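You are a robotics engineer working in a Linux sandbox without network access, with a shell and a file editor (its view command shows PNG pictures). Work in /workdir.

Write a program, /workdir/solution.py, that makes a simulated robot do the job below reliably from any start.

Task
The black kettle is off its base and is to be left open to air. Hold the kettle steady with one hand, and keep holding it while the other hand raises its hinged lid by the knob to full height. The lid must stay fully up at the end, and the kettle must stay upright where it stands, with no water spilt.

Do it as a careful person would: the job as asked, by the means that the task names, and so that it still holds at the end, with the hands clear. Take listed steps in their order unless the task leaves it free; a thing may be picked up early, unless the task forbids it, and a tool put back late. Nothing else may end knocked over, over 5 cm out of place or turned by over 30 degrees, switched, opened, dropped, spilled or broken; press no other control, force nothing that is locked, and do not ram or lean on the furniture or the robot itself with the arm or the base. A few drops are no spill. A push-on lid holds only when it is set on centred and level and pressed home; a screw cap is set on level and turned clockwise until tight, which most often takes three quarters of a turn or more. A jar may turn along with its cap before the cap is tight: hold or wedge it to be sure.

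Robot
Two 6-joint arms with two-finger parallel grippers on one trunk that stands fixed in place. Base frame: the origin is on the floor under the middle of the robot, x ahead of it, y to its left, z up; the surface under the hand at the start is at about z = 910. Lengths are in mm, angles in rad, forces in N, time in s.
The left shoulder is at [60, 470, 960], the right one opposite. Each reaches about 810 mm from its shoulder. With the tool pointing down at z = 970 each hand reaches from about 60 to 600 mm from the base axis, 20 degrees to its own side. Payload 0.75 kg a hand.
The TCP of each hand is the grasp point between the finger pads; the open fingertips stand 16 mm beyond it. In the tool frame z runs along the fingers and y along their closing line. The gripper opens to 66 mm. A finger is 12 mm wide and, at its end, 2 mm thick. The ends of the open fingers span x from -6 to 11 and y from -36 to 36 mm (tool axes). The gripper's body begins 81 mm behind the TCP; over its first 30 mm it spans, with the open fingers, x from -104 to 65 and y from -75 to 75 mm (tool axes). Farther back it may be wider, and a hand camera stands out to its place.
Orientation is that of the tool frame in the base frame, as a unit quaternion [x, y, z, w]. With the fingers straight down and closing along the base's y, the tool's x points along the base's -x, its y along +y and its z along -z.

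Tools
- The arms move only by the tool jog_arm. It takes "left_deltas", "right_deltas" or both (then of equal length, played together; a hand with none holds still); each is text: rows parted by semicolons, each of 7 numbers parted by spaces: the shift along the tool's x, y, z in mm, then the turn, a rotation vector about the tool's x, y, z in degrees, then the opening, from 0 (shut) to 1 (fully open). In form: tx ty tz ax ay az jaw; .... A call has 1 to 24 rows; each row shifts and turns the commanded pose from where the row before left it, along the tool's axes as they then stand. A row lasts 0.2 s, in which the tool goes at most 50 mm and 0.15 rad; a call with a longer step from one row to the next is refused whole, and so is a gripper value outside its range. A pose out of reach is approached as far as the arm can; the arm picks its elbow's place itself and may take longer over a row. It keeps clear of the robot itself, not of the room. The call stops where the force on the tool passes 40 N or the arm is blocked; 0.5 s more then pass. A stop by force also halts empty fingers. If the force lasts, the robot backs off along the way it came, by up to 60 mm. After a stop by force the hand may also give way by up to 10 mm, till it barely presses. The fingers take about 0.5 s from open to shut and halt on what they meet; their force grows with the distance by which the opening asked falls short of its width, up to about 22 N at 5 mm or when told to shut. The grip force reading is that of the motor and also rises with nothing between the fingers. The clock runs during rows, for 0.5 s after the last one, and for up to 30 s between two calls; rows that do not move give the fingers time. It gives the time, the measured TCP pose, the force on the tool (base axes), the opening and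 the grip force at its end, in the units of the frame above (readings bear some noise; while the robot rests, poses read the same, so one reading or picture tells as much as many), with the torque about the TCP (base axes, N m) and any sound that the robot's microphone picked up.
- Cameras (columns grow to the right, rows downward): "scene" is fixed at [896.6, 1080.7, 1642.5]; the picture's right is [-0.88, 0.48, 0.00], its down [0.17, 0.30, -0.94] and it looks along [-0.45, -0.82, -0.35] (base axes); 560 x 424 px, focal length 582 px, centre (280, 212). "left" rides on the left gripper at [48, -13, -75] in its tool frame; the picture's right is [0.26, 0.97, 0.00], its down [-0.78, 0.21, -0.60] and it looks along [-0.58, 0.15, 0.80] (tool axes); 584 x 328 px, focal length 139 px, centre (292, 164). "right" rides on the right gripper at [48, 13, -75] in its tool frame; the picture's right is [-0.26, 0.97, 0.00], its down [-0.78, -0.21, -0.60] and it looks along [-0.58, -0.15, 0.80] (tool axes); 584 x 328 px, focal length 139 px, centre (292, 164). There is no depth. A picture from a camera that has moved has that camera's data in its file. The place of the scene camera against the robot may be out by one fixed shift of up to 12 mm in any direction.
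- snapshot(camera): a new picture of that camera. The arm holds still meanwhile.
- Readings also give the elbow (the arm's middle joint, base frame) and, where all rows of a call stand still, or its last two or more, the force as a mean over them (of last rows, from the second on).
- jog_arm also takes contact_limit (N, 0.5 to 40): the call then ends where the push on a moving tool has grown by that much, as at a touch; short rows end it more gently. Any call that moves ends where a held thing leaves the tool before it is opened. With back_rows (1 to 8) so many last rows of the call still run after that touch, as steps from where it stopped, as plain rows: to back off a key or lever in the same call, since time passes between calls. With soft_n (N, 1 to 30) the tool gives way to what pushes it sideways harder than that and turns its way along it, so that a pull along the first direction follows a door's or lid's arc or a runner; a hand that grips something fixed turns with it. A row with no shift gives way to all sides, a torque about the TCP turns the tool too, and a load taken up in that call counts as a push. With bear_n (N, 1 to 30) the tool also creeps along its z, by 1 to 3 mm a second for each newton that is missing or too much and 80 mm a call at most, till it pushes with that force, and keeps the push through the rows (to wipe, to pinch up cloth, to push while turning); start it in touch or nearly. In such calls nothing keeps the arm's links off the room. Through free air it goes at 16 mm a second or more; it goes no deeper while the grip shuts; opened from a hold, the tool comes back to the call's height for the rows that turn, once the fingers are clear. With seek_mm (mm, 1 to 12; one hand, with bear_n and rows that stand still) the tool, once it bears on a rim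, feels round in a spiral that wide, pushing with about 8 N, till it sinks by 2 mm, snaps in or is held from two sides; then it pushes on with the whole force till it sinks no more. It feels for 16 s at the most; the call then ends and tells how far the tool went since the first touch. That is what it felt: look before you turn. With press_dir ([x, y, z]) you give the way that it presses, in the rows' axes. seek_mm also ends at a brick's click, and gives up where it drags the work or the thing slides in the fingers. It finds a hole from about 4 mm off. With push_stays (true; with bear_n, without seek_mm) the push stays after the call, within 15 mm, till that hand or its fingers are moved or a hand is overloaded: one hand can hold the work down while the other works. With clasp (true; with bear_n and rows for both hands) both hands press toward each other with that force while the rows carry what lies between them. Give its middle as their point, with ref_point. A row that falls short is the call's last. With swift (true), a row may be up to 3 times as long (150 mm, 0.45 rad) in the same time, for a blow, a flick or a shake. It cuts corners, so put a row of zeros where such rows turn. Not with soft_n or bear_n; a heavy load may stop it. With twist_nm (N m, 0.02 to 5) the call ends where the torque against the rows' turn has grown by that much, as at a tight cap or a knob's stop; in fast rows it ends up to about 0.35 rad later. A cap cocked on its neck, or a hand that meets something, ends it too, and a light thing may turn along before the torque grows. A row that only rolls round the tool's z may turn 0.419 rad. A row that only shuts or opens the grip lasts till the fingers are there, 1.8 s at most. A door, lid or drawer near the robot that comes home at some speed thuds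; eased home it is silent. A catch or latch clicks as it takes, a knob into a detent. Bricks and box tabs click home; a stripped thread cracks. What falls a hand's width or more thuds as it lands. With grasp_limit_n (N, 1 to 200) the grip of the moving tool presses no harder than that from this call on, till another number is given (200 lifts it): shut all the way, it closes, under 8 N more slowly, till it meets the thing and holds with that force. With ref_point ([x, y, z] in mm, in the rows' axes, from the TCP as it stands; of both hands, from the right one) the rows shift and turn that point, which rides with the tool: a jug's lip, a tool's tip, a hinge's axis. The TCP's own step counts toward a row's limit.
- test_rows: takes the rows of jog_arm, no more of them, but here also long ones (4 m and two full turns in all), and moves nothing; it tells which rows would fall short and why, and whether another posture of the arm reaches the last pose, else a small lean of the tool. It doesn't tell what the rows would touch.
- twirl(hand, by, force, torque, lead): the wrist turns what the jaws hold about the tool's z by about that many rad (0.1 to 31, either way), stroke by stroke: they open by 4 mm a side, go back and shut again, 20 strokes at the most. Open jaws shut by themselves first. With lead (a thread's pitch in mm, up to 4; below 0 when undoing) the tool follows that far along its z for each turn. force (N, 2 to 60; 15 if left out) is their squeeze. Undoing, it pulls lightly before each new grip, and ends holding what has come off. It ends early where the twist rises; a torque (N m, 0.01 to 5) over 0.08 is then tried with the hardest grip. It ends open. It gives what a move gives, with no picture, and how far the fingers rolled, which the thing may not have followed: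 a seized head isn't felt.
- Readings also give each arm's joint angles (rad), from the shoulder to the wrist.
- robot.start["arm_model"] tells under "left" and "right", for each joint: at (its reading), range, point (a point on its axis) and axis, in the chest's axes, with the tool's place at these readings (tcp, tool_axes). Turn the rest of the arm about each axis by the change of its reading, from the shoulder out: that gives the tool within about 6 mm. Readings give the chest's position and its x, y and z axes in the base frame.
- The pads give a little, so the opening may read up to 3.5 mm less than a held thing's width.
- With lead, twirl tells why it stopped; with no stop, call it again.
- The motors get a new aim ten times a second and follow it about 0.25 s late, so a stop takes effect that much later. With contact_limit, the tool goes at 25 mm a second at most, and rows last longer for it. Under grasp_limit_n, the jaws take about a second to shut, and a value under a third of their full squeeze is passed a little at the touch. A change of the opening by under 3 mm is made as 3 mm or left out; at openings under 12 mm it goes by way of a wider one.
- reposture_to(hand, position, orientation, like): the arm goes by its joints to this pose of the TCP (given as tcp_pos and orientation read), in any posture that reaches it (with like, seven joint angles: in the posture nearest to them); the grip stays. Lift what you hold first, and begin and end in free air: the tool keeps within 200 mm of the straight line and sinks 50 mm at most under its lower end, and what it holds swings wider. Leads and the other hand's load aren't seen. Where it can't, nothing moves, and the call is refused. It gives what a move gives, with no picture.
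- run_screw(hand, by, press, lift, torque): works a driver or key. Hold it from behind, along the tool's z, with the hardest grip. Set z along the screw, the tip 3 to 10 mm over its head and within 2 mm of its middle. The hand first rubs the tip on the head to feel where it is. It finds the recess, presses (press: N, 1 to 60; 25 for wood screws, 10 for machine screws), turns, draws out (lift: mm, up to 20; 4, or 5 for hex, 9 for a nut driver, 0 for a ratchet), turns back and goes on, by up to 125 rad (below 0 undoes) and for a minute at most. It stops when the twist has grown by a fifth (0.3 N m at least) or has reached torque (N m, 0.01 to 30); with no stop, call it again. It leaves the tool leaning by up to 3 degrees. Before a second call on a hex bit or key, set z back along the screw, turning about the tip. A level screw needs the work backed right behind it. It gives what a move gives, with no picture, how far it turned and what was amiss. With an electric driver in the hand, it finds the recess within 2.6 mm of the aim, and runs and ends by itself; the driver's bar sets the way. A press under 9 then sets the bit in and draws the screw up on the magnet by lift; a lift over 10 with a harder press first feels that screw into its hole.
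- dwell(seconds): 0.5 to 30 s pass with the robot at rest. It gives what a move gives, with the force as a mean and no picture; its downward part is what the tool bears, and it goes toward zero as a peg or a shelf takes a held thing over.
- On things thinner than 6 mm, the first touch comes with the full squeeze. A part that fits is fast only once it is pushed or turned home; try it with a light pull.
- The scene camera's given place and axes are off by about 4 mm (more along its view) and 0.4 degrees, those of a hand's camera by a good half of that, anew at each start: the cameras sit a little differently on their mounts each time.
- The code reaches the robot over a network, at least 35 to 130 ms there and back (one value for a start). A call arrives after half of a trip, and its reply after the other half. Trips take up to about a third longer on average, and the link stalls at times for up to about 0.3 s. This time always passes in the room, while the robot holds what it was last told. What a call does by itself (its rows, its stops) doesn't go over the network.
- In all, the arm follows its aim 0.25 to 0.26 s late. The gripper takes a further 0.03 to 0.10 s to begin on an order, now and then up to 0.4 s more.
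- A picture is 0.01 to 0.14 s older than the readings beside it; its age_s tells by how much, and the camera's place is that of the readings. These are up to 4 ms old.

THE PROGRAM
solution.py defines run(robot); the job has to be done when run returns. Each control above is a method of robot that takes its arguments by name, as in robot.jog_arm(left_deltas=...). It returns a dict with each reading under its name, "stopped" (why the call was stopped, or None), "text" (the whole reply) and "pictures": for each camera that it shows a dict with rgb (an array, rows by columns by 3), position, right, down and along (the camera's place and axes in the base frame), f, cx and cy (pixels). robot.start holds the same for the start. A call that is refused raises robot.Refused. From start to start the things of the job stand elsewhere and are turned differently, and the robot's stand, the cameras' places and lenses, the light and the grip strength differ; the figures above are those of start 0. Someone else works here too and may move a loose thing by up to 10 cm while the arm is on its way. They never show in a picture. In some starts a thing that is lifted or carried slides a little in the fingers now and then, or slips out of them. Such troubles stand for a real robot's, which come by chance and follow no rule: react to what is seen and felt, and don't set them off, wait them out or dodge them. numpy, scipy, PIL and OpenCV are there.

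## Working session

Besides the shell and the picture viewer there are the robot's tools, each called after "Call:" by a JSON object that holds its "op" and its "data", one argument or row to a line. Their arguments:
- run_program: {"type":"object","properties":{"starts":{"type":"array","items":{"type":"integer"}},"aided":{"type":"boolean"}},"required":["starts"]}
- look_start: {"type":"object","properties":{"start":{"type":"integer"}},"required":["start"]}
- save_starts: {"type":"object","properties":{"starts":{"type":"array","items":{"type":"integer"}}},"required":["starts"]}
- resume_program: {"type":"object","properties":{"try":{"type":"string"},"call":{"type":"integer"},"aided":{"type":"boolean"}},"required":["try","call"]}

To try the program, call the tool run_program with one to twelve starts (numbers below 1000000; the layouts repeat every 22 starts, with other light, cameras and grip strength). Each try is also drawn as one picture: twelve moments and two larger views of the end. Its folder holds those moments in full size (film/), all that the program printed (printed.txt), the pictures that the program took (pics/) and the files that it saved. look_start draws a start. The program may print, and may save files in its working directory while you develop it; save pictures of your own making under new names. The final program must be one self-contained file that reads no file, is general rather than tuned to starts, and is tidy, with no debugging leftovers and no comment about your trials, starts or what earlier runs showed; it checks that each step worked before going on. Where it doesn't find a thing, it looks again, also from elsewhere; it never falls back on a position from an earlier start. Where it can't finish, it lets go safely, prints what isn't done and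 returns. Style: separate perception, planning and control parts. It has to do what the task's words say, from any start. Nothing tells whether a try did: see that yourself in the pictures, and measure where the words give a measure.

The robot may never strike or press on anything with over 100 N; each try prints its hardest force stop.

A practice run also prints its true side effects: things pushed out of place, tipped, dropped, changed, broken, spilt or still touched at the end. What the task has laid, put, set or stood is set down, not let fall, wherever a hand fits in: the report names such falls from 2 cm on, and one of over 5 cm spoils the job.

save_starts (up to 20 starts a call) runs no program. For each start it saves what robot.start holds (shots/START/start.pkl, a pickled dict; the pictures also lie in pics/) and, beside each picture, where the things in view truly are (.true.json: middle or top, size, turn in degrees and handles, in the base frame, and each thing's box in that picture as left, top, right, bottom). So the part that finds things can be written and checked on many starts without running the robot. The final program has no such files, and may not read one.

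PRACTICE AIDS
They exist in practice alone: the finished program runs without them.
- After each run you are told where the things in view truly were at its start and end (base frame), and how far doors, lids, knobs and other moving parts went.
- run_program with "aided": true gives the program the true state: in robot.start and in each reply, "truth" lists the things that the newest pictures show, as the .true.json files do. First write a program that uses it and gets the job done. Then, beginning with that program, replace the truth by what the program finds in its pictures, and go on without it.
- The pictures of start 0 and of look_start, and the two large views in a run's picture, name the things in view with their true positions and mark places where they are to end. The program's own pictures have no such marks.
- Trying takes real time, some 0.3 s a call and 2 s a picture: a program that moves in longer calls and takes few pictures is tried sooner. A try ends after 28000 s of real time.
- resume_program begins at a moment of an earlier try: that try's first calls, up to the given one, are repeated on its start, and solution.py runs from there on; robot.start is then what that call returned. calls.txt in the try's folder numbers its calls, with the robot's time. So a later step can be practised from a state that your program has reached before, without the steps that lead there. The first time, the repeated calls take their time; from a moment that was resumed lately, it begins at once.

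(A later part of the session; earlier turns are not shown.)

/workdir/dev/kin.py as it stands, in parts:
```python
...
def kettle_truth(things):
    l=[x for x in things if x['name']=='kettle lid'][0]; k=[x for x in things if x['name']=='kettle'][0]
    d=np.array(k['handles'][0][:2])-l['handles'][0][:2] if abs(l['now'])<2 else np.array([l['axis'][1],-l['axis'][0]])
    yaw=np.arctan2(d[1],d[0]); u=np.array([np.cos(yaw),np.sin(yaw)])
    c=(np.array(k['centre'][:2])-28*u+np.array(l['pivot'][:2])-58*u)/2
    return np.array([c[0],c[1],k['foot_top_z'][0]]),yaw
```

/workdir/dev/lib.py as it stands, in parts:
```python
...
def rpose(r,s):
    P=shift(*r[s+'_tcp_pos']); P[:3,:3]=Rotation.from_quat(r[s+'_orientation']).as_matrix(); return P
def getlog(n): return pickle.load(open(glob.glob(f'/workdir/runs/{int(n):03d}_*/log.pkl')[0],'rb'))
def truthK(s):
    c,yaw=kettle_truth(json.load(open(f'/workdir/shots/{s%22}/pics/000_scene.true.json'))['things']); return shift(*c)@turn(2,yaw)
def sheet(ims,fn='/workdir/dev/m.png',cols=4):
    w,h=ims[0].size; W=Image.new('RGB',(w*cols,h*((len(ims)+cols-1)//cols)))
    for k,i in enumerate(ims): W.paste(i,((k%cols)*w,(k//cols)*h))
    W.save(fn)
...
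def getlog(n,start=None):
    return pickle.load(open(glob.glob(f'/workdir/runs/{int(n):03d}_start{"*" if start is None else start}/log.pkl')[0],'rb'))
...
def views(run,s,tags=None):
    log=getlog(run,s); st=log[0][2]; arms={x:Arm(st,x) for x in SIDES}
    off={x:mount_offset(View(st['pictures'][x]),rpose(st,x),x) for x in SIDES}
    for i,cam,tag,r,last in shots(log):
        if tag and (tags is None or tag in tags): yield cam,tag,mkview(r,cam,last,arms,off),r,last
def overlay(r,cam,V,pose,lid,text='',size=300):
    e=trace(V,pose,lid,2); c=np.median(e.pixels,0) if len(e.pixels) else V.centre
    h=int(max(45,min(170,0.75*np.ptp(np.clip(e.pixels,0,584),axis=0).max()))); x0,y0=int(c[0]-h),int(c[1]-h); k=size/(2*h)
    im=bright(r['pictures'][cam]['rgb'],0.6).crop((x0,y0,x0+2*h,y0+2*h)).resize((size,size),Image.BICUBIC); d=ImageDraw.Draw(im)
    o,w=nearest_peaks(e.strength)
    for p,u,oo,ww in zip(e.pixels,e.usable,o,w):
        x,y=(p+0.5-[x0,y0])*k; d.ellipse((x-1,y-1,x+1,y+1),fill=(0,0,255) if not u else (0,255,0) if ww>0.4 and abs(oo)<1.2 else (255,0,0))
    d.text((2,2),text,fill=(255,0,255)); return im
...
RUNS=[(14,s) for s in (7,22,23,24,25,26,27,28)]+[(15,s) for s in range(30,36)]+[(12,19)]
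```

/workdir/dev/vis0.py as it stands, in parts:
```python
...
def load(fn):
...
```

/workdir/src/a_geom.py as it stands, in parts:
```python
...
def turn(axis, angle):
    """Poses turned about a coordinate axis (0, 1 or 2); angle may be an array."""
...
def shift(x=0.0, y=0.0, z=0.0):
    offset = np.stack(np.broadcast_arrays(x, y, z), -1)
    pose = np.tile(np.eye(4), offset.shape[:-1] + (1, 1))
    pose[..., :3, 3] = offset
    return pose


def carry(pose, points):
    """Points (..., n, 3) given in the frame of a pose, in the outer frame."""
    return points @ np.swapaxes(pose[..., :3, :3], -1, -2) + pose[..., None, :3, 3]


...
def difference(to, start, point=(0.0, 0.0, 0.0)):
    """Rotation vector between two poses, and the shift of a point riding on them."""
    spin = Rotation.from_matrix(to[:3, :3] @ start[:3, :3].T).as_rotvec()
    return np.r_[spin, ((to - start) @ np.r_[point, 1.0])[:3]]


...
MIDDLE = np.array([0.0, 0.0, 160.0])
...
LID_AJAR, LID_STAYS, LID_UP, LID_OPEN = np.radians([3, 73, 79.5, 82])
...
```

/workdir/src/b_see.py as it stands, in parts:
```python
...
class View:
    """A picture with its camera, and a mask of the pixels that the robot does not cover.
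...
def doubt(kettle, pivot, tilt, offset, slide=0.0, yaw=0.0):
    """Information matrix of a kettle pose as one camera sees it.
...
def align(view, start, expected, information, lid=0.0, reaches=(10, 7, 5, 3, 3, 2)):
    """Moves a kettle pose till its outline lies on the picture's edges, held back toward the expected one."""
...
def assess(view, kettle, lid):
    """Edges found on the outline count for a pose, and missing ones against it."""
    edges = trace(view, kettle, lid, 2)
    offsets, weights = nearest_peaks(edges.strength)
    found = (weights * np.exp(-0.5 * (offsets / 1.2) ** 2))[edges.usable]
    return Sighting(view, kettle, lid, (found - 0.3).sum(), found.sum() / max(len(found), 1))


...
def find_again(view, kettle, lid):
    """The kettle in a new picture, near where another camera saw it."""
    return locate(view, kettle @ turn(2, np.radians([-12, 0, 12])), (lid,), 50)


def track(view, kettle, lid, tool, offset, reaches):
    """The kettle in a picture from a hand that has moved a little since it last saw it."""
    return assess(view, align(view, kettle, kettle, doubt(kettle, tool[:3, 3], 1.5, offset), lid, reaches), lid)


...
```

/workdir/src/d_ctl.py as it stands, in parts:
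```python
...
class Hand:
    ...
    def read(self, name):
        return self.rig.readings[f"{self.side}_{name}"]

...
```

View /workdir/dev/m.png

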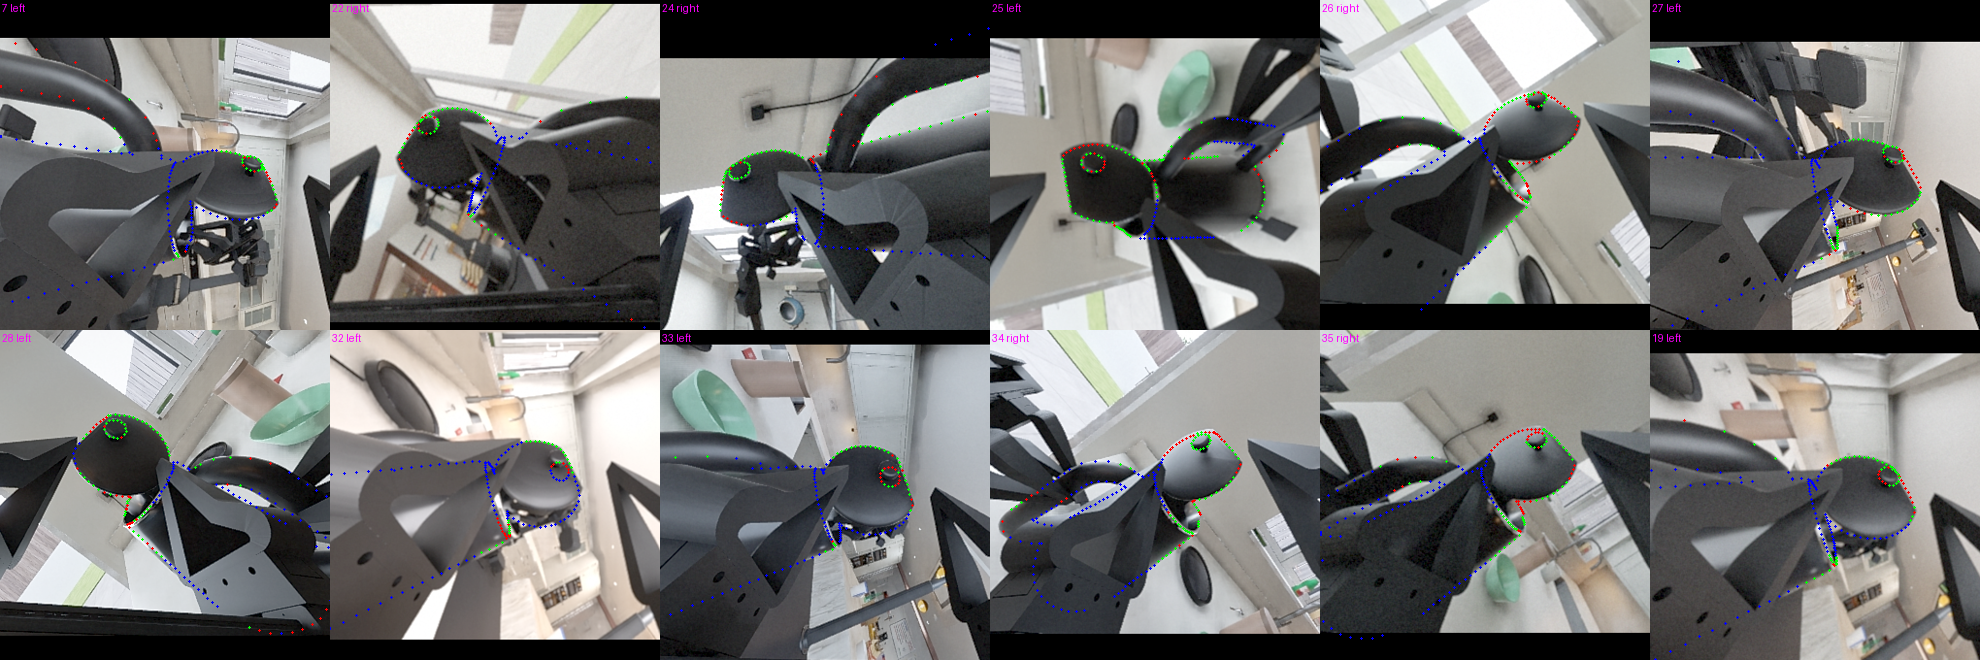

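Call:
{"op": "run_program", "data": {
  "starts": [42,43,47,48,49,50,51,56],
  "aided": true
}}

```text
start 42: the program ran to its end; ended at 112 s after 66 calls; force stops 0; side effects: none; picture: runs/017_start42/film.png
truly, at the start (base frame, mm): kettle middle [519.0, -96.0, 1008.0], turned -56.0 degrees; kettle lid middle [504.0, -73.0, 1109.0], turned to -0.0 degrees (shut 0.0, open 82.0); sugar canister lid middle [550.0, -510.0, 1065.0], turned -90.0 degrees; sugar canister middle [550.0, -510.0, 990.0], turned -90.0 degrees; green dish middle [450.0, -313.0, 933.0], turned -90.0 degrees; kettle switch middle [453.0, -170.0, 932.0], turned to -0.0 degrees (shut 0.0, open 14.0); plastic packer middle [610.0, -650.0, 912.0], turned -80.0 degrees
truly, at the end (base frame, mm): kettle middle [515.0, -93.0, 1008.0], turned -57.0 degrees; kettle lid middle [528.0, -111.0, 1166.0], turned to 81.9 degrees (shut 0.0, open 82.0); green dish middle [450.0, -313.0, 933.0], turned -90.0 degrees; kettle switch middle [447.0, -165.0, 932.0], turned to 0.0 degrees (shut 0.0, open 14.0); sugar canister lid middle [550.0, -510.0, 1065.0], turned -90.0 degrees; sugar canister middle [550.0, -510.0, 990.0], turned -90.0 degrees
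truly, parts that move: kettle lid turns from 0 (shut) to 82 (open) degrees: -0 at the start, -0 to 82 on the way, 81.9 at the end; kettle switch turns from 0 (shut) to 14 (open) degrees: -0 at the start, -0 to -0 on the way, 0 at the end
survey -9,5,-3 | 0.81/4/2 0.74/4/1 0.67/1/0 0.55/2/1 l spout b=-180 p=40 dn w=14.1 [-2.8 -5.7 -4.2]
0.77/9/7 0.64/4/0 0.60/0/0 0.73/1/0 r knob b=-60 p=26 up w=19.8 [ 1.2  0.2 -0. ]
raised 90 w=19.5,13.8 lid 82/81.9 lid 82/81.9 Done: the kettle stands upright with its lid fully up, and the hands are clear.

start 43: the program ran to its end; ended at 284 s after 150 calls; force stops 0; side effects: none; picture: runs/017_start43/film.png
truly, at the start (base frame, mm): kettle middle [471.0, 79.0, 1008.0], turned 54.0 degrees; kettle lid middle [455.0, 57.0, 1109.0], turned to -0.0 degrees (shut 0.0, open 82.0); sugar canister lid middle [600.0, -460.0, 1065.0], turned -90.0 degrees; sugar canister middle [600.0, -460.0, 990.0], turned -90.0 degrees; green dish middle [416.0, -200.0, 933.0], turned -90.0 degrees
truly, at the end (base frame, mm): kettle middle [465.0, 88.0, 1008.0], turned 59.0 degrees; kettle lid middle [476.0, 107.0, 1166.0], turned to 81.9 degrees (shut 0.0, open 82.0); green dish middle [416.0, -200.0, 933.0], turned -90.0 degrees; sugar canister lid middle [600.0, -460.0, 1065.0], turned -90.0 degrees
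truly, parts that move: kettle lid turns from 0 (shut) to 82 (open) degrees: -0 at the start, -0 to 82 on the way, 81.9 at the end; kettle switch turns from 0 (shut) to 14 (open) degrees: -0 at the start, -0 to -0 on the way, 0 at the end
survey 9,4,0 | 0.73/8/2 0.70/2/0 0.61/1/0 0.46/1/0 r spout b=-180 p=48 dn w=16.3 [-0.7  3.4 -0.2]
0.92/2/10 Trouble: the left hand cannot reach the knob.
lid 0/-0.0 0.89/2/11 Trouble: the left hand cannot reach the knob.
lid 0/-0.0 0.93/2/10 Trouble: the left hand cannot reach the knob.
lid 0/-0.0 lid 0/-0.0 Trouble: the lid is not fully up.
survey 10,4,0 | 0.68/4/1 0.58/3/0 0.50/0/0 0.44/0/0 r spout b=-155 p=37 dn w=15.2 [-5.8 -5.3 -5.2]
0.78/17/4 0.68/3/0 0.67/1/0 0.82/1/0 l knob b=110 p=33 up w=22.2 [ 2.1 -2.6  2.4]
raised 86 w=20.4,15.2 lid 0/2.9 0.72/19/3 0.62/2/0 0.59/1/0 0.70/2/1 l knob b=110 p=33 up w=21.5 [ 1.5 -4.5  4. ]
raised 97 w=20.4,14.8 lid 82/81.9 lid 82/81.9 Done: the kettle stands upright with its lid fully up, and the hands are clear.

start 47: the program ran to its end; ended at 171 s after 86 calls; force stops 0; side effects: none; picture: runs/017_start47/film.png
truly, at the start (base frame, mm): kettle middle [375.0, -49.0, 1008.0], turned -155.0 degrees; kettle lid middle [400.0, -38.0, 1109.0], turned to -0.0 degrees (shut 0.0, open 82.0); sugar canister lid middle [550.0, -510.0, 1065.0], turned -90.0 degrees; sugar canister middle [550.0, -510.0, 990.0], turned -90.0 degrees; green dish middle [413.0, -250.0, 933.0], turned -90.0 degrees; plastic packer middle [610.0, -650.0, 912.0], turned -80.0 degrees
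truly, at the end (base frame, mm): kettle middle [373.0, -50.0, 1008.0], turned -154.0 degrees; kettle lid middle [354.0, -60.0, 1166.0], turned to 81.9 degrees (shut 0.0, open 82.0); green dish middle [413.0, -250.0, 933.0], turned -90.0 degrees; kettle switch middle [310.0, 26.0, 932.0], turned to 0.0 degrees (shut 0.0, open 14.0); sugar canister lid middle [550.0, -510.0, 1065.0], turned -90.0 degrees
truly, parts that move: kettle lid turns from 0 (shut) to 82 (open) degrees: -0 at the start, -0 to 82 on the way, 81.9 at the end; kettle switch turns from 0 (shut) to 14 (open) degrees: -0 at the start, -0 to -0 on the way, 0 at the end
survey 1,0,4 | 0.64/24/2 0.31/2/1 Trouble: the left hand does not see the kettle where it stood.
survey 1,0,5 | 0.64/25/2 0.26/1/0 Trouble: the left hand does not see the kettle where it stood.
survey 1,0,1 | 0.71/5/1 0.70/1/0 0.68/1/0 0.60/1/0 l handle b=-50 p=22 up w=21.3 [ 0.7 -0.5  1.1]
0.71/3/0 0.62/1/1 0.53/1/0 0.43/1/0 r knob b=65 p=20 up w=20.0 [ 1.2 -1.4  1.8]
raised 88 w=19.5,20.0 lid 82/81.9 lid 82/81.9 Done: the kettle stands upright with its lid fully up, and the hands are clear.

start 48: the program ran to its end; ended at 113 s after 64 calls; force stops 0; side effects: none; picture: runs/017_start48/film.png
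truly, at the start (base frame, mm): kettle middle [452.0, 74.0, 1008.0], turned 147.0 degrees; kettle lid middle [475.0, 58.0, 1109.0], turned to -0.0 degrees (shut 0.0, open 82.0); sugar canister lid middle [600.0, -460.0, 1065.0], turned -90.0 degrees; sugar canister middle [600.0, -460.0, 990.0], turned -90.0 degrees; green dish middle [500.0, -154.0, 933.0], turned -90.0 degrees
truly, at the end (base frame, mm): kettle middle [450.0, 76.0, 1008.0], turned 149.0 degrees; kettle lid middle [431.0, 87.0, 1166.0], turned to 81.9 degrees (shut 0.0, open 82.0); green dish middle [500.0, -154.0, 933.0], turned -90.0 degrees; kettle switch middle [479.0, 172.0, 932.0], turned to 0.0 degrees (shut 0.0, open 14.0); sugar canister lid middle [600.0, -460.0, 1065.0], turned -90.0 degrees
truly, parts that move: kettle lid turns from 0 (shut) to 82 (open) degrees: -0 at the start, -0 to 82 on the way, 81.9 at the end; kettle switch turns from 0 (shut) to 14 (open) degrees: -0 at the start, -0 to -0 on the way, 0 at the end
survey 4,-3,-1 | 0.83/10/0 0.77/1/0 0.62/2/0 0.50/0/0 l handle b=-50 p=22 dn w=22.1 [ 0.7 -0.   1.9]
0.76/8/3 0.60/1/0 0.50/0/1 0.65/2/0 r knob b=65 p=20 up w=20.2 [-1.8 -1.8  1. ]
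raised 85 w=19.9,21.6 lid 82/81.9 lid 82/81.9 Done: the kettle stands upright with its lid fully up, and the hands are clear.

start 49: the program ran to its end; ended at 122 s after 68 calls; force stops 0; side effects: none; picture: runs/017_start49/film.png
truly, at the start (base frame, mm): kettle middle [428.0, 48.0, 1008.0], turned 1.0 degrees; kettle lid middle [400.0, 48.0, 1109.0], turned to -0.0 degrees (shut 0.0, open 82.0); sugar canister lid middle [600.0, -510.0, 1065.0], turned -90.0 degrees; sugar canister middle [600.0, -510.0, 990.0], turned -90.0 degrees; green dish middle [500.0, -213.0, 933.0], turned -90.0 degrees
truly, at the end (base frame, mm): kettle middle [428.0, 46.0, 1008.0], turned 2.0 degrees; kettle lid middle [449.0, 48.0, 1166.0], turned to 81.9 degrees (shut 0.0, open 82.0); kettle switch middle [455.0, -49.0, 932.0], turned to 0.0 degrees (shut 0.0, open 14.0); green dish middle [500.0, -213.0, 933.0], turned -90.0 degrees
truly, parts that move: kettle lid turns from 0 (shut) to 82 (open) degrees: -0 at the start, -0 to 82 on the way, 81.9 at the end; kettle switch turns from 0 (shut) to 14 (open) degrees: -0 at the start, -0 to -0 on the way, 0 at the end
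survey -5,6,-1 | 0.78/8/0 0.81/2/0 0.73/2/0 0.64/0/0 r handle b=-100 p=10 dn w=20.4 [-0.5  2.   0.8]
0.80/6/11 0.64/3/0 0.62/1/0 0.40/1/0 l knob b=65 p=20 up w=19.7 [-0.3  0.3  0.2]
raised 87 w=19.7,20.1 lid 82/81.9 lid 82/81.9 Done: the kettle stands upright with its lid fully up, and the hands are clear.

start 50: the program ran to its end; ended at 134 s after 76 calls; force stops 0; side effects: none; picture: runs/017_start50/film.png
truly, at the start (base frame, mm): kettle middle [374.0, -111.0, 1008.0], turned -157.0 degrees; kettle lid middle [400.0, -101.0, 1109.0], turned to -0.0 degrees (shut 0.0, open 82.0); sugar canister lid middle [550.0, -510.0, 1065.0], turned -90.0 degrees; green dish middle [450.0, -393.0, 933.0], turned -90.0 degrees; sugar canister middle [550.0, -510.0, 990.0], turned -90.0 degrees; plastic packer middle [610.0, -650.0, 912.0], turned -80.0 degrees
truly, at the end (base frame, mm): kettle middle [371.0, -109.0, 1008.0], turned -154.0 degrees; kettle lid middle [352.0, -119.0, 1166.0], turned to 81.9 degrees (shut 0.0, open 82.0); kettle switch middle [307.0, -33.0, 932.0], turned to 0.0 degrees (shut 0.0, open 14.0); green dish middle [450.0, -393.0, 933.0], turned -90.0 degrees; sugar canister lid middle [550.0, -510.0, 1065.0], turned -90.0 degrees
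truly, parts that move: kettle lid turns from 0 (shut) to 82 (open) degrees: -0 at the start, -0 to 82 on the way, 81.9 at the end; kettle switch turns from 0 (shut) to 14 (open) degrees: -0 at the start, -0 to -0 on the way, 0 at the end
survey 5,0,2 | 0.59/37/6 0.21/2/1 Trouble: the left hand does not see the kettle where it stood.
survey 5,0,2 | 0.76/8/1 0.65/1/0 0.62/2/0 0.52/1/0 l handle b=-60 p=22 dn w=22.6 [-0.9 -0.   2.3]
0.72/10/2 0.59/3/0 0.55/1/0 0.47/2/0 r knob b=80 p=20 up w=20.4 [-0.8 -1.2  0.5]
raised 88 w=20.2,22.6 lid 82/81.9 lid 82/81.9 Done: the kettle stands upright with its lid fully up, and the hands are clear.

start 51: the program ran to its end; ended at 113 s after 65 calls; force stops 0; side effects: none; picture: runs/017_start51/film.png
truly, at the start (base frame, mm): kettle middle [483.0, -140.0, 1008.0], turned 34.0 degrees; kettle lid middle [460.0, -155.0, 1109.0], turned to -0.0 degrees (shut 0.0, open 82.0); sugar canister lid middle [600.0, -510.0, 1065.0], turned -90.0 degrees; green dish middle [500.0, -363.0, 933.0], turned -90.0 degrees; sugar canister middle [600.0, -510.0, 990.0], turned -90.0 degrees
truly, at the end (base frame, mm): kettle middle [481.0, -137.0, 1008.0], turned 38.0 degrees; kettle lid middle [498.0, -123.0, 1166.0], turned to 81.9 degrees (shut 0.0, open 82.0); green dish middle [500.0, -363.0, 933.0], turned -90.0 degrees; sugar canister lid middle [600.0, -510.0, 1065.0], turned -90.0 degrees
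truly, parts that move: kettle lid turns from 0 (shut) to 82 (open) degrees: -0 at the start, -0 to 82 on the way, 81.9 at the end
survey 15,3,3 | 0.69/13/4 0.65/5/0 0.56/1/0 0.42/1/1 r spout b=-180 p=48 dn w=17.8 [-1.4  2.2  0.4]
0.82/11/1 0.76/2/0 0.65/2/0 0.50/1/0 l knob b=75 p=9 up w=21.5 [ 2.8  0.8 -2.2]
raised 79 w=20.4,16.6 lid 82/81.9 lid 82/81.9 Done: the kettle stands upright with its lid fully up, and the hands are clear.

start 56: the program ran to its end; ended at 116 s after 67 calls; force stops 0; side effects: none; picture: runs/017_start56/film.png
truly, at the start (base frame, mm): kettle middle [503.0, 17.0, 1008.0], turned 122.0 degrees; kettle lid middle [518.0, -7.0, 1109.0], turned to -0.0 degrees (shut 0.0, open 82.0); sugar canister lid middle [550.0, -510.0, 1065.0], turned -90.0 degrees; green dish middle [450.0, -327.0, 933.0], turned -90.0 degrees; sugar canister middle [550.0, -510.0, 990.0], turned -90.0 degrees; plastic packer middle [610.0, -650.0, 912.0], turned -80.0 degrees
truly, at the end (base frame, mm): kettle middle [503.0, 18.0, 1008.0], turned 123.0 degrees; kettle lid middle [490.0, 36.0, 1166.0], turned to 81.9 degrees (shut 0.0, open 82.0); green dish middle [450.0, -327.0, 933.0], turned -90.0 degrees; kettle switch middle [570.0, 91.0, 932.0], turned to 0.0 degrees (shut 0.0, open 14.0); sugar canister lid middle [550.0, -510.0, 1065.0], turned -90.0 degrees; sugar canister middle [550.0, -510.0, 990.0], turned -90.0 degrees
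truly, parts that move: kettle lid turns from 0 (shut) to 82 (open) degrees: -0 at the start, -0 to 82 on the way, 81.9 at the end; kettle switch turns from 0 (shut) to 14 (open) degrees: -0 at the start, -0 to -0 on the way, 0 at the end
survey 1,5,2 | 0.77/6/3 0.73/4/0 0.62/2/0 0.57/1/0 l handle b=-50 p=22 dn w=22.6 [-1.   1.   1.1]
0.73/9/3 0.55/1/0 0.56/1/1 0.59/2/0 r knob b=70 p=14 up w=22.1 [ 3.9 -0.3 -2.6]
raised 82 w=21.8,22.4 lid 82/81.9 lid 82/81.9 Done: the kettle stands upright with its lid fully up, and the hands are clear.
```

```bash
cd /workdir && cat > dev/tk.py <<'E'
exec(open('/workdir/dev/lib.py').read())
for a in sys.argv[1:]:
    run,s=map(int,a.split(':')); log=getlog(run,s); K0=None; out=[]
    for i,(n,k,r) in enumerate(log):
        T=r.get('truth'); 
        if not T: continue
        T=T if isinstance(T,list) else T['things']
        kk=[x for x in T if x['name']=='kettle']
        if not kk: continue
        v=np.r_[kk[0]['centre'][:2],kk[0]['yaw'],kk[0]['tilt']]
        if K0 is None: K0=last=v
        if abs(v-last).max()>0.9: out.append(f"{i}:{r.get('tag',n)}{v-K0}"); last=v
    print(s,*out)
E
python dev/tk.py 16:36 16:37 16:39 16:40
```

```text
36 19:jog_arm[1. 0. 0. 0.] 20:jog_arm[0. 0. 0. 0.] 31:jog_arm[ 1. -1.  0.  0.] 38:jog_arm[1. 0. 0. 0.] 41:jog_arm[ 1. -1.  0.  0.] 42:jog_arm[0. 0. 0. 1.] 43:jog_arm[-2. -2. -1.  3.] 44:jog_arm[-3. -5. -3.  4.] 46:jog_arm[  1. -11.  -5.   0.]
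37 34:jog_arm[-1.  0.  0.  0.] 36:jog_arm[-1.  0. -1.  0.] 37:jog_arm[-1.  0.  0.  1.] 38:jog_arm[-1.  0. -1.  1.] 42:jog_arm[-1.  0.  0.  1.] 47:jog_arm[-1.  1.  0.  1.] 49:jog_arm[-1.  0. -1.  1.] 60:jog_arm[-3.  0. -1.  0.]
39 17:jog_arm[-1.  0. -1.  0.] 19:jog_arm[-1.  0.  0.  0.] 32:jog_arm[ 0. -1.  0.  0.] 33:jog_arm[ 0. -1. -1.  0.] 34:jog_arm[ 0. -1.  0.  0.] 36:jog_arm[-1.  0.  0.  0.] 37:jog_arm[-1.  0.  0.  1.] 39:jog_arm[-2.  0.  0.  1.] 40:jog_arm[-1.  0.  0.  1.] 41:jog_arm[-2.  0.  0.  1.] 42:jog_arm[-2.  0. -1.  1.] 43:jog_arm[-1. -1. -2.  1.] 44:jog_arm[ 0. -1. -3.  1.] 45:jog_arm[ 1. -2. -3.  0.]
40 19:jog_arm[ 0.  0. -1.  0.] 35:jog_arm[0. 0. 0. 0.] 36:jog_arm[0. 1. 0. 0.] 46:jog_arm[ 0.  1. -1.  0.] 48:jog_arm[0. 1. 0. 0.] 69:jog_arm[ 0.  1. -1.  0.] 73:jog_arm[ 0.  2. -1.  0.] 74:jog_arm[0. 2. 0. 1.] 75:jog_arm[1. 3. 0. 1.] 76:jog_arm[1. 4. 1. 2.] 77:jog_arm[2. 4. 1. 2.] 78:jog_arm[2. 3. 2. 0.] 79:jog_arm[3. 3. 2. 0.]
```

```bash
cd /workdir && cat > dev/t22.py <<'E'
exec(open('/workdir/dev/lib.py').read())
ims=[]
for a in sys.argv[1:]:
    run,s=map(int,a.split(':')); K=truthK(s); first=None
    for cam,tag,V,r,last in views(run,s,('hover','b70')):
        first=first or cam
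        if cam!=first: break
        T=rpose(last,cam)
        if tag=='hover':
            S=find_again(V,K,0.); E0=assess(V,align(V,K,K,doubt(K,T[:3,3],3.5,4),reaches=(16,16,14,10,7,5,3,3,2)),0.)
            print(s,f'{S.score:.0f}/{S.share:.2f}',np.degrees(difference(S.pose,K)[:3]),difference(S.pose,K,MIDDLE)[3:],f'| {E0.score:.0f}/{E0.share:.2f}',np.degrees(difference(E0.pose,K)[:3]),difference(E0.pose,K,MIDDLE)[3:])
            ims.append(overlay(r,cam,V,S.pose,0,f'{s} {tag} found',400)); ims.append(overlay(r,cam,V,E0.pose,0,f'{s} {tag} from truth',400))
        else:
            S=track(V,S.pose,0.,T,3,(10,7,5,3,2)); ims.append(overlay(r,cam,V,S.pose,0,f'{s} {tag} {S.share:.2f}',400))
sheet(ims,cols=6)
E
python dev/t22.py 17:47 17:50
```

```text
47 38/0.64 [2.6 3.6 2.1] [ 24.4  -5.8 -21.7] | 26/0.64 [ 0.6 -0.1  0.9] [ 3.6  1.7 -1.9]
47 38/0.63 [3.  3.8 2.6] [ 24.8  -5.2 -22.2] | 28/0.66 [ 0.6 -0.1  1.1] [ 3.6  2.2 -2.3]
47 39/0.72 [0.1 0.6 0.4] [ 6.3  0.7 -4.2] | 40/0.73 [ 0.2 -0.1  0.5] [ 3.5  1.6 -2.5]
50 52/0.71 [-2.2  0.5  2.5] [ 4.4  8.2 -1.4] | 54/0.72 [-2.5  0.2  2.5] [ 3.6  8.7 -1.1]
50 61/0.77 [-2.3  0.3  2.4] [ 4.   7.6 -0. ] | 61/0.77 [-2.5  0.1  2.3] [3.6 8.  0.1]
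```

View /workdir/dev/m.png

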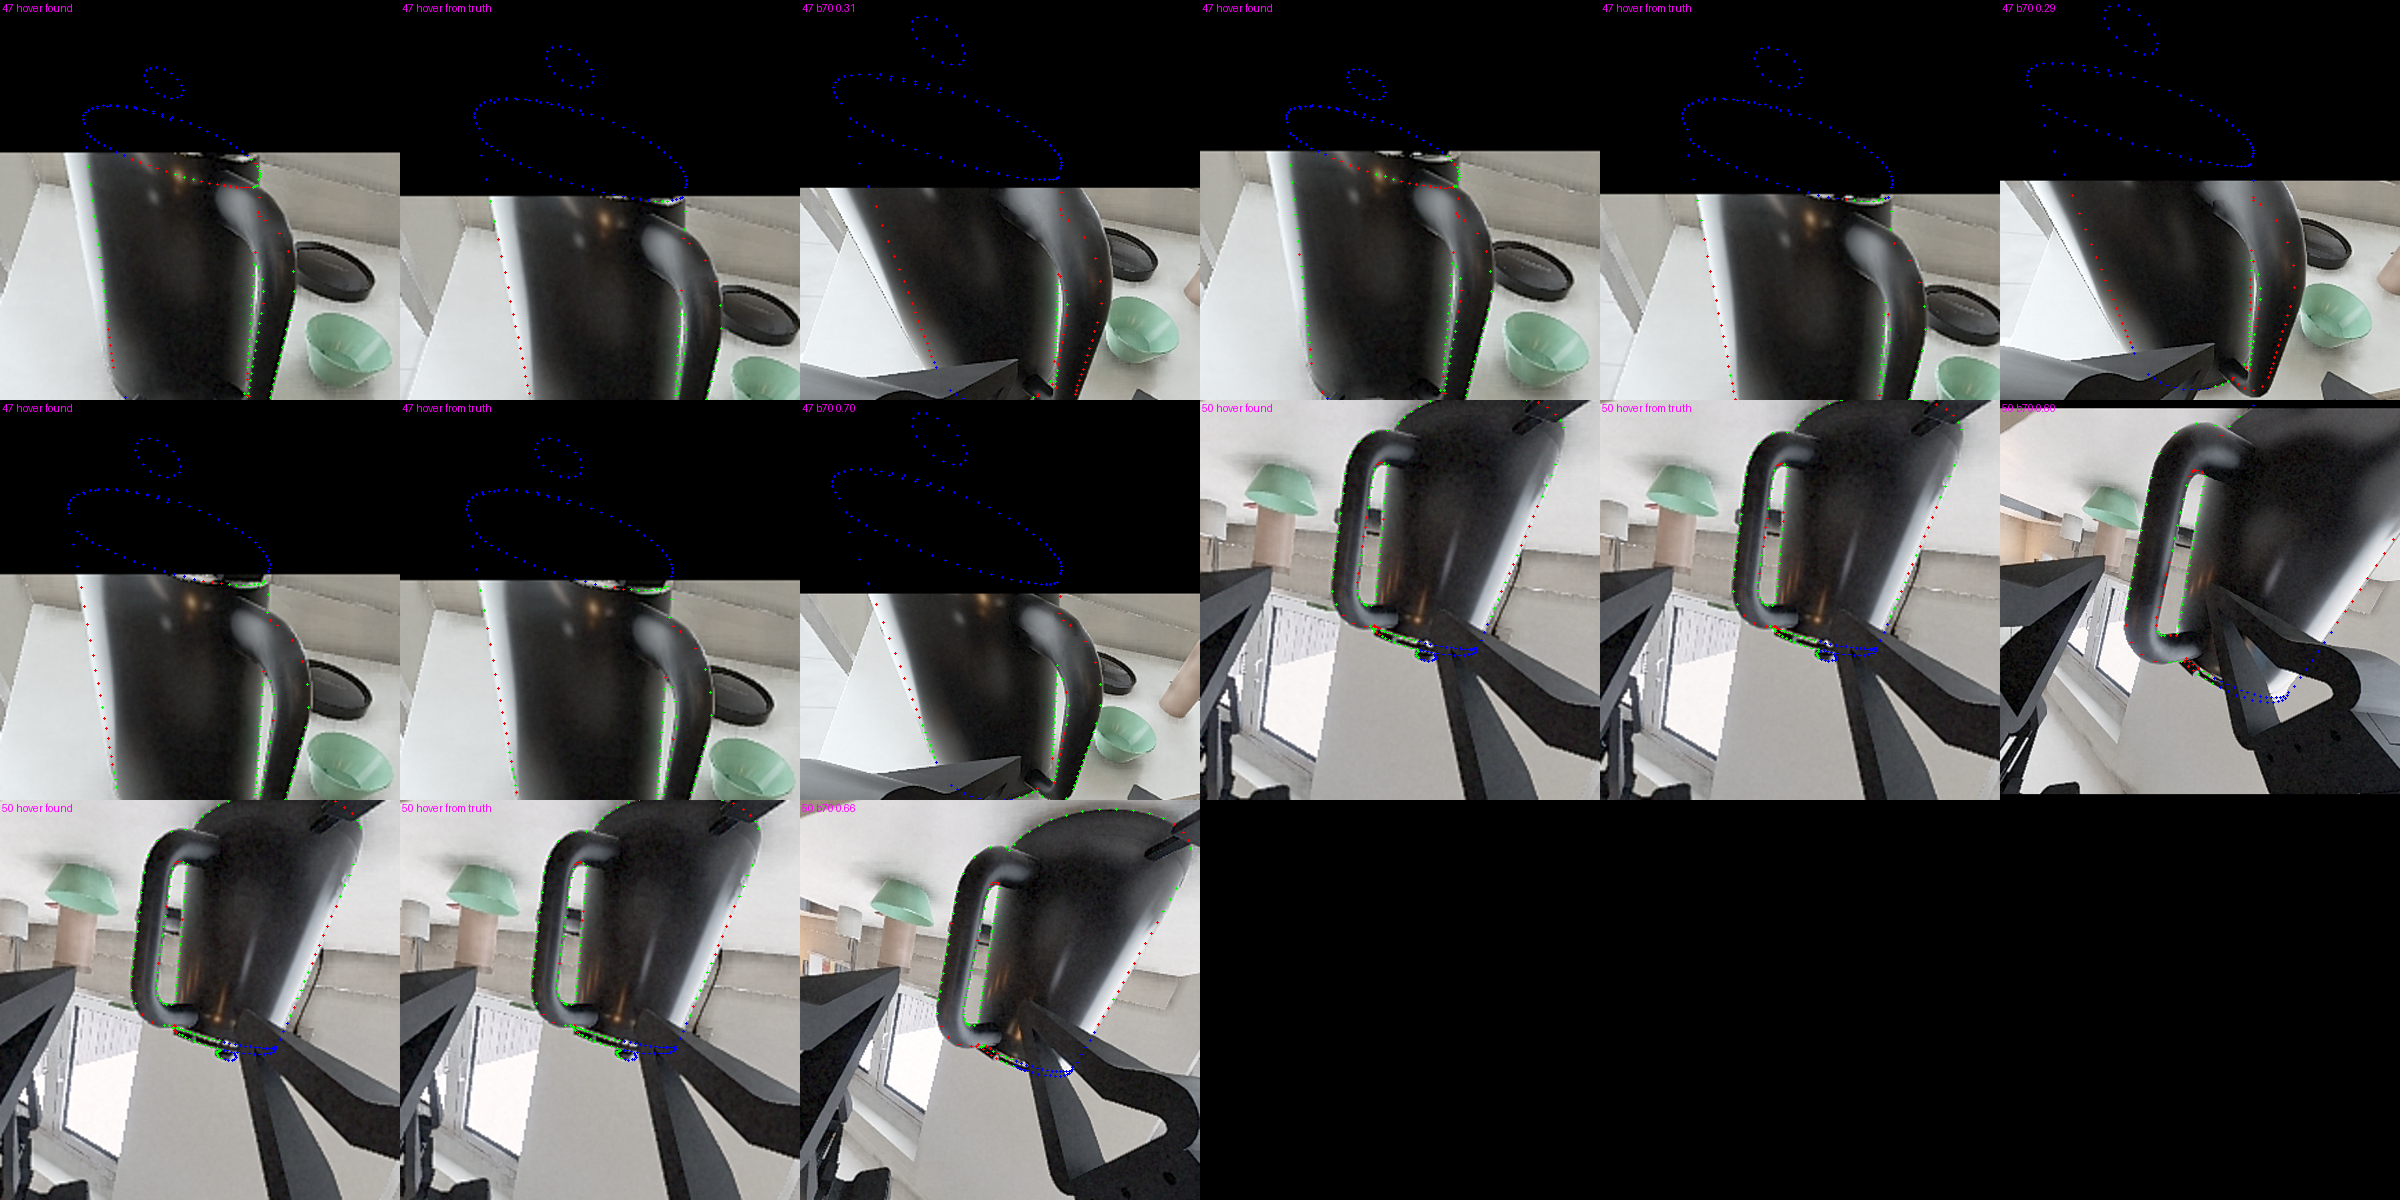

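```bash
cd /workdir && cat > dev/bench0.py <<'E'
exec(open('/workdir/dev/lib.py').read())
import os,re
takes=[]
runs=RUNS+[(int(m[1]),int(m[2])) for d in sorted(os.listdir('runs')) if (m:=re.match(r'(\d+)_start(\d+)$',d)) and int(m[1])>=16 and os.path.exists(f'runs/{d}/log.pkl')]
for run,s in runs:
    for cam,tag,V,r,last in views(run,s,('hover','b70','b25','b35','b0')):
        T=rpose(last,cam)
        if tag=='hover':
            th=r.get('truth'); th=th if isinstance(th,list) or th is None else th['things']
            try: c,yaw=kettle_truth(th); K=shift(*c)@turn(2,yaw); lid=[x['now'] for x in th if x['name']=='kettle lid'][0]
            except Exception: K=truthK(s); lid=0
            takes.append(dict(run=run,s=s,cam=cam,K=K,lid=LID_OPEN if lid>60 else 0.,views=[]))
        takes[-1]['views'].append((tag,{k:(v.astype(np.float16) if k in('tone','free') else v) for k,v in V.__dict__.items()},T))
takes=[t for t in takes if len(t['views'])>1]
pickle.dump(takes,open('dev/takes.pkl','wb')); print(len(takes))
E
python dev/bench0.py
cat > dev/bench.py <<'E'
exec(open('/workdir/dev/lib.py').read())
takes=pickle.load(open('dev/takes.pkl','rb'))
def mk(d):
    V=View.__new__(View); V.__dict__.update({k:(v.astype(np.float32) if k in('tone','free') else v) for k,v in d.items()}); return V
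def kind(t):
    tag,_,T=t['views'][1]; p=carry(np.linalg.inv(t['K'])@T@shift(z=70),np.zeros((1,3)))[0]
    return ('handle' if p[2]<165 else 'spout' if p[0]<-38 and p[2]<208 else 'knob'),p
WIDE=(16,16,14,10,7,5,3,3,2)
def ref(V,K,lid,T): return assess(V,align(V,K,K,doubt(K,T[:3,3],3.5,4),lid,WIDE),lid)
def chain(t,vs,S):
    out=[S]
    for tag,V,T in vs[1:]:
        out.append(track(V,out[-1].pose,t['lid'],T,*((3,(10,7,5,3,2)) if tag=='b70' else (2,(7,5,3,2)))))
    return out
def evaluate(strategy,n=4,seed=0,show=True,part=None):
    rng=np.random.default_rng(seed); bad=tot=alarm=0; errs=[]
    for t in takes[part[0]::part[1]] if part else takes:
        vs=[(tag,mk(d),T) for tag,d,T in t['views']]; k,p=kind(t); K=t['K']
        R=chain(t,vs,ref(vs[0][1],K,t['lid'],vs[0][2])); row=[]; flag=False
        for i in range(n):
            G=shift(*rng.normal(0,8,2))@K@turn(2,np.radians(rng.normal(0,4)))
            C=strategy(t,vs,G); j=min(2,len(C)-1)
            e=np.linalg.norm(difference(C[j].pose,R[j].pose,p)[3:]); al=any(c.share<l for c,l in zip(C,(0.5,0.45,0.36)))
            errs.append(e); tot+=1; alarm+=al; bad+=(e>4 and not al); flag|=al or e>4
            row.append(f"{e:.0f}{'!'*al}")
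        if flag and show: print(t['run'],t['s'],t['cam'],k,[f'{c.share:.2f}' for c in R],*row)
    print('total',tot,'alarms',alarm,'silent bad',bad,'median',np.median(errs))
E
cat > dev/b1.py <<'E'
exec(open('/workdir/dev/bench.py').read())
def A(t,vs,G): return chain(t,vs,find_again(vs[0][1],G,t['lid']))
def B(t,vs,G):
    V=vs[0][1]; near=assess(V,align(V,G,G,doubt(G,V.eye,3.5,5,slide=8,yaw=4),t['lid'],WIDE),t['lid']); far=find_again(V,G,t['lid'])
    return chain(t,vs,far if far.share>near.share+0.06 else near)
evaluate(globals()[sys.argv[1]])
E
(python dev/b1.py A > /tmp/A.txt &  python dev/b1.py B > /tmp/B.txt; wait); cat /tmp/A.txt /tmp/B.txt
```

```text
60
14 23 right spout ['0.72', '0.60', '0.55', '0.47'] 3 3 3 4
14 25 right handle ['0.62', '0.63', '0.71', '0.68'] 33 31! 22 32
14 27 right handle ['0.82', '0.80', '0.76', '0.75'] 4 3 3 3
14 28 right handle ['0.46', '0.48', '0.55', '0.53'] 46! 24! 24! 24!
15 34 left handle ['0.83', '0.73', '0.76', '0.73'] 3 5 18 4
15 35 left handle ['0.82', '0.81', '0.77', '0.75'] 5 7 4 4
16 40 left handle ['0.77', '0.73', '0.57', '0.52'] 0 21 0 0
17 42 right knob ['0.58', '0.67', '0.54', '0.64'] 3 3 3 5
17 43 left knob ['0.69', '0.63', '0.73', '0.87'] 5 5 5 5
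17 43 left knob ['0.57', '0.61', '0.57', '0.46'] 12 12 12 12
17 47 left handle ['0.65', '0.71'] 28! 27! 27! 27!
17 47 left handle ['0.66', '0.73'] 30! 30! 30! 31!
17 50 left handle ['0.72', '0.60'] 0 54! 0 1
17 56 right knob ['0.72', '0.55', '0.43', '0.27'] 4 4 4 4
total 240 alarms 14 silent bad 24 median 1.1342677362203704
14 23 right spout ['0.72', '0.60', '0.55', '0.47'] 3 4 3 3
14 24 left spout ['0.78', '0.74', '0.51', '0.47'] 5 4 0 0
14 25 right handle ['0.62', '0.63', '0.71', '0.68'] 10 31! 13 8
14 28 right handle ['0.46', '0.48', '0.55', '0.53'] 17! 10 7 12
15 33 right spout ['0.71', '0.66', '0.58', '0.48'] 4 4 4 1
15 34 left handle ['0.83', '0.73', '0.76', '0.73'] 14 5 5 5
15 35 left handle ['0.82', '0.81', '0.77', '0.75'] 4 0 4 4
16 40 left handle ['0.77', '0.73', '0.57', '0.52'] 20 20 0 0
17 42 right knob ['0.58', '0.67', '0.54', '0.64'] 3 3 3 5
17 43 right spout ['0.69', '0.58', '0.52', '0.44'] 4 4 4 4
17 43 left knob ['0.69', '0.63', '0.73', '0.87'] 5 4 5 5
17 43 left knob ['0.57', '0.61', '0.57', '0.46'] 12 5 12 13
17 47 left handle ['0.65', '0.71'] 13 11 27! 3
17 47 left handle ['0.66', '0.73'] 3 2 5 1
17 56 right knob ['0.72', '0.55', '0.43', '0.27'] 4 0 4 2
total 240 alarms 3 silent bad 35 median 0.9481178616139374
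```

```bash
cd /workdir && cat > dev/b2.py <<'E'
exec(open('/workdir/dev/bench.py').read())
def pic(V): return {'pictures':{'c':{'rgb':np.repeat((255*np.clip(V.tone**2-0.01,0,1))[...,None],3,2).astype(np.uint8)}}}
rng=np.random.default_rng(0); ims=[]
for i,t in enumerate(takes):
    Gs=[shift(*rng.normal(0,8,2))@t['K']@turn(2,np.radians(rng.normal(0,4))) for _ in range(4)]
    if (t['run'],t['s'],t['cam']) not in[(16,40,'left'),(17,43,'left'),(15,34,'left')]: continue
    vs=[(tag,mk(d),T) for tag,d,T in t['views']]; k,p=kind(t)
    R=chain(t,vs,ref(vs[0][1],t['K'],t['lid'],vs[0][2]))
    Cs=[chain(t,vs,find_again(vs[0][1],G,t['lid'])) for G in Gs]
    C=max(Cs,key=lambda C:np.linalg.norm(difference(C[2].pose,R[2].pose,p)[3:]))
    print(t['s'],[difference(c.pose,r.pose,p)*[57,57,57,1,1,1] for c,r in zip(C,R)][:3])
    for name,X in(('ref',R),('found',C)):
        for (tag,V,T),S in list(zip(vs,X))[:3]: ims.append(overlay(pic(V),'c',V,S.pose,t['lid'],f"{t['s']} {name} {tag} {S.score:.0f}/{S.share:.2f}",360))
sheet(ims,cols=6)
E
python dev/b2.py
```

```text
34 [array([  0.6,   1.1,   8.2, -13.5, -10.5,   2.4]), array([  0.6,   0.9,   8.1, -13.3, -10.6,   2.5]), array([  0.6,   0.9,   8.4, -13.6, -11.1,   2.3])]
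40 [array([  0.5,   0.3,   9.3, -19.6,  -6.8,   1.3]), array([  0.5,   0.2,   9.5, -19.6,  -7.1,   1.3]), array([  0.6,  -0.4,   9.5, -19.8,  -7.6,   0.9])]
43 [array([ 0.6, -1.3,  0.9, -6.1, -4.1,  2.8]), array([ 0.2, -1. ,  0. , -6.2, -2.2,  2.8]), array([ 0.5, -0.2, -0.6, -4.1, -1. ,  2.5])]
43 [array([  0.9,  -0.4,  -0.1, -11.3,  -4.5,   8.5]), array([  0.5,  -0.3,  -0.9, -11.9,  -3.9,   6.7]), array([  0.4,  -0.7,  -1.2, -10.4,  -2.8,   5.8])]
```

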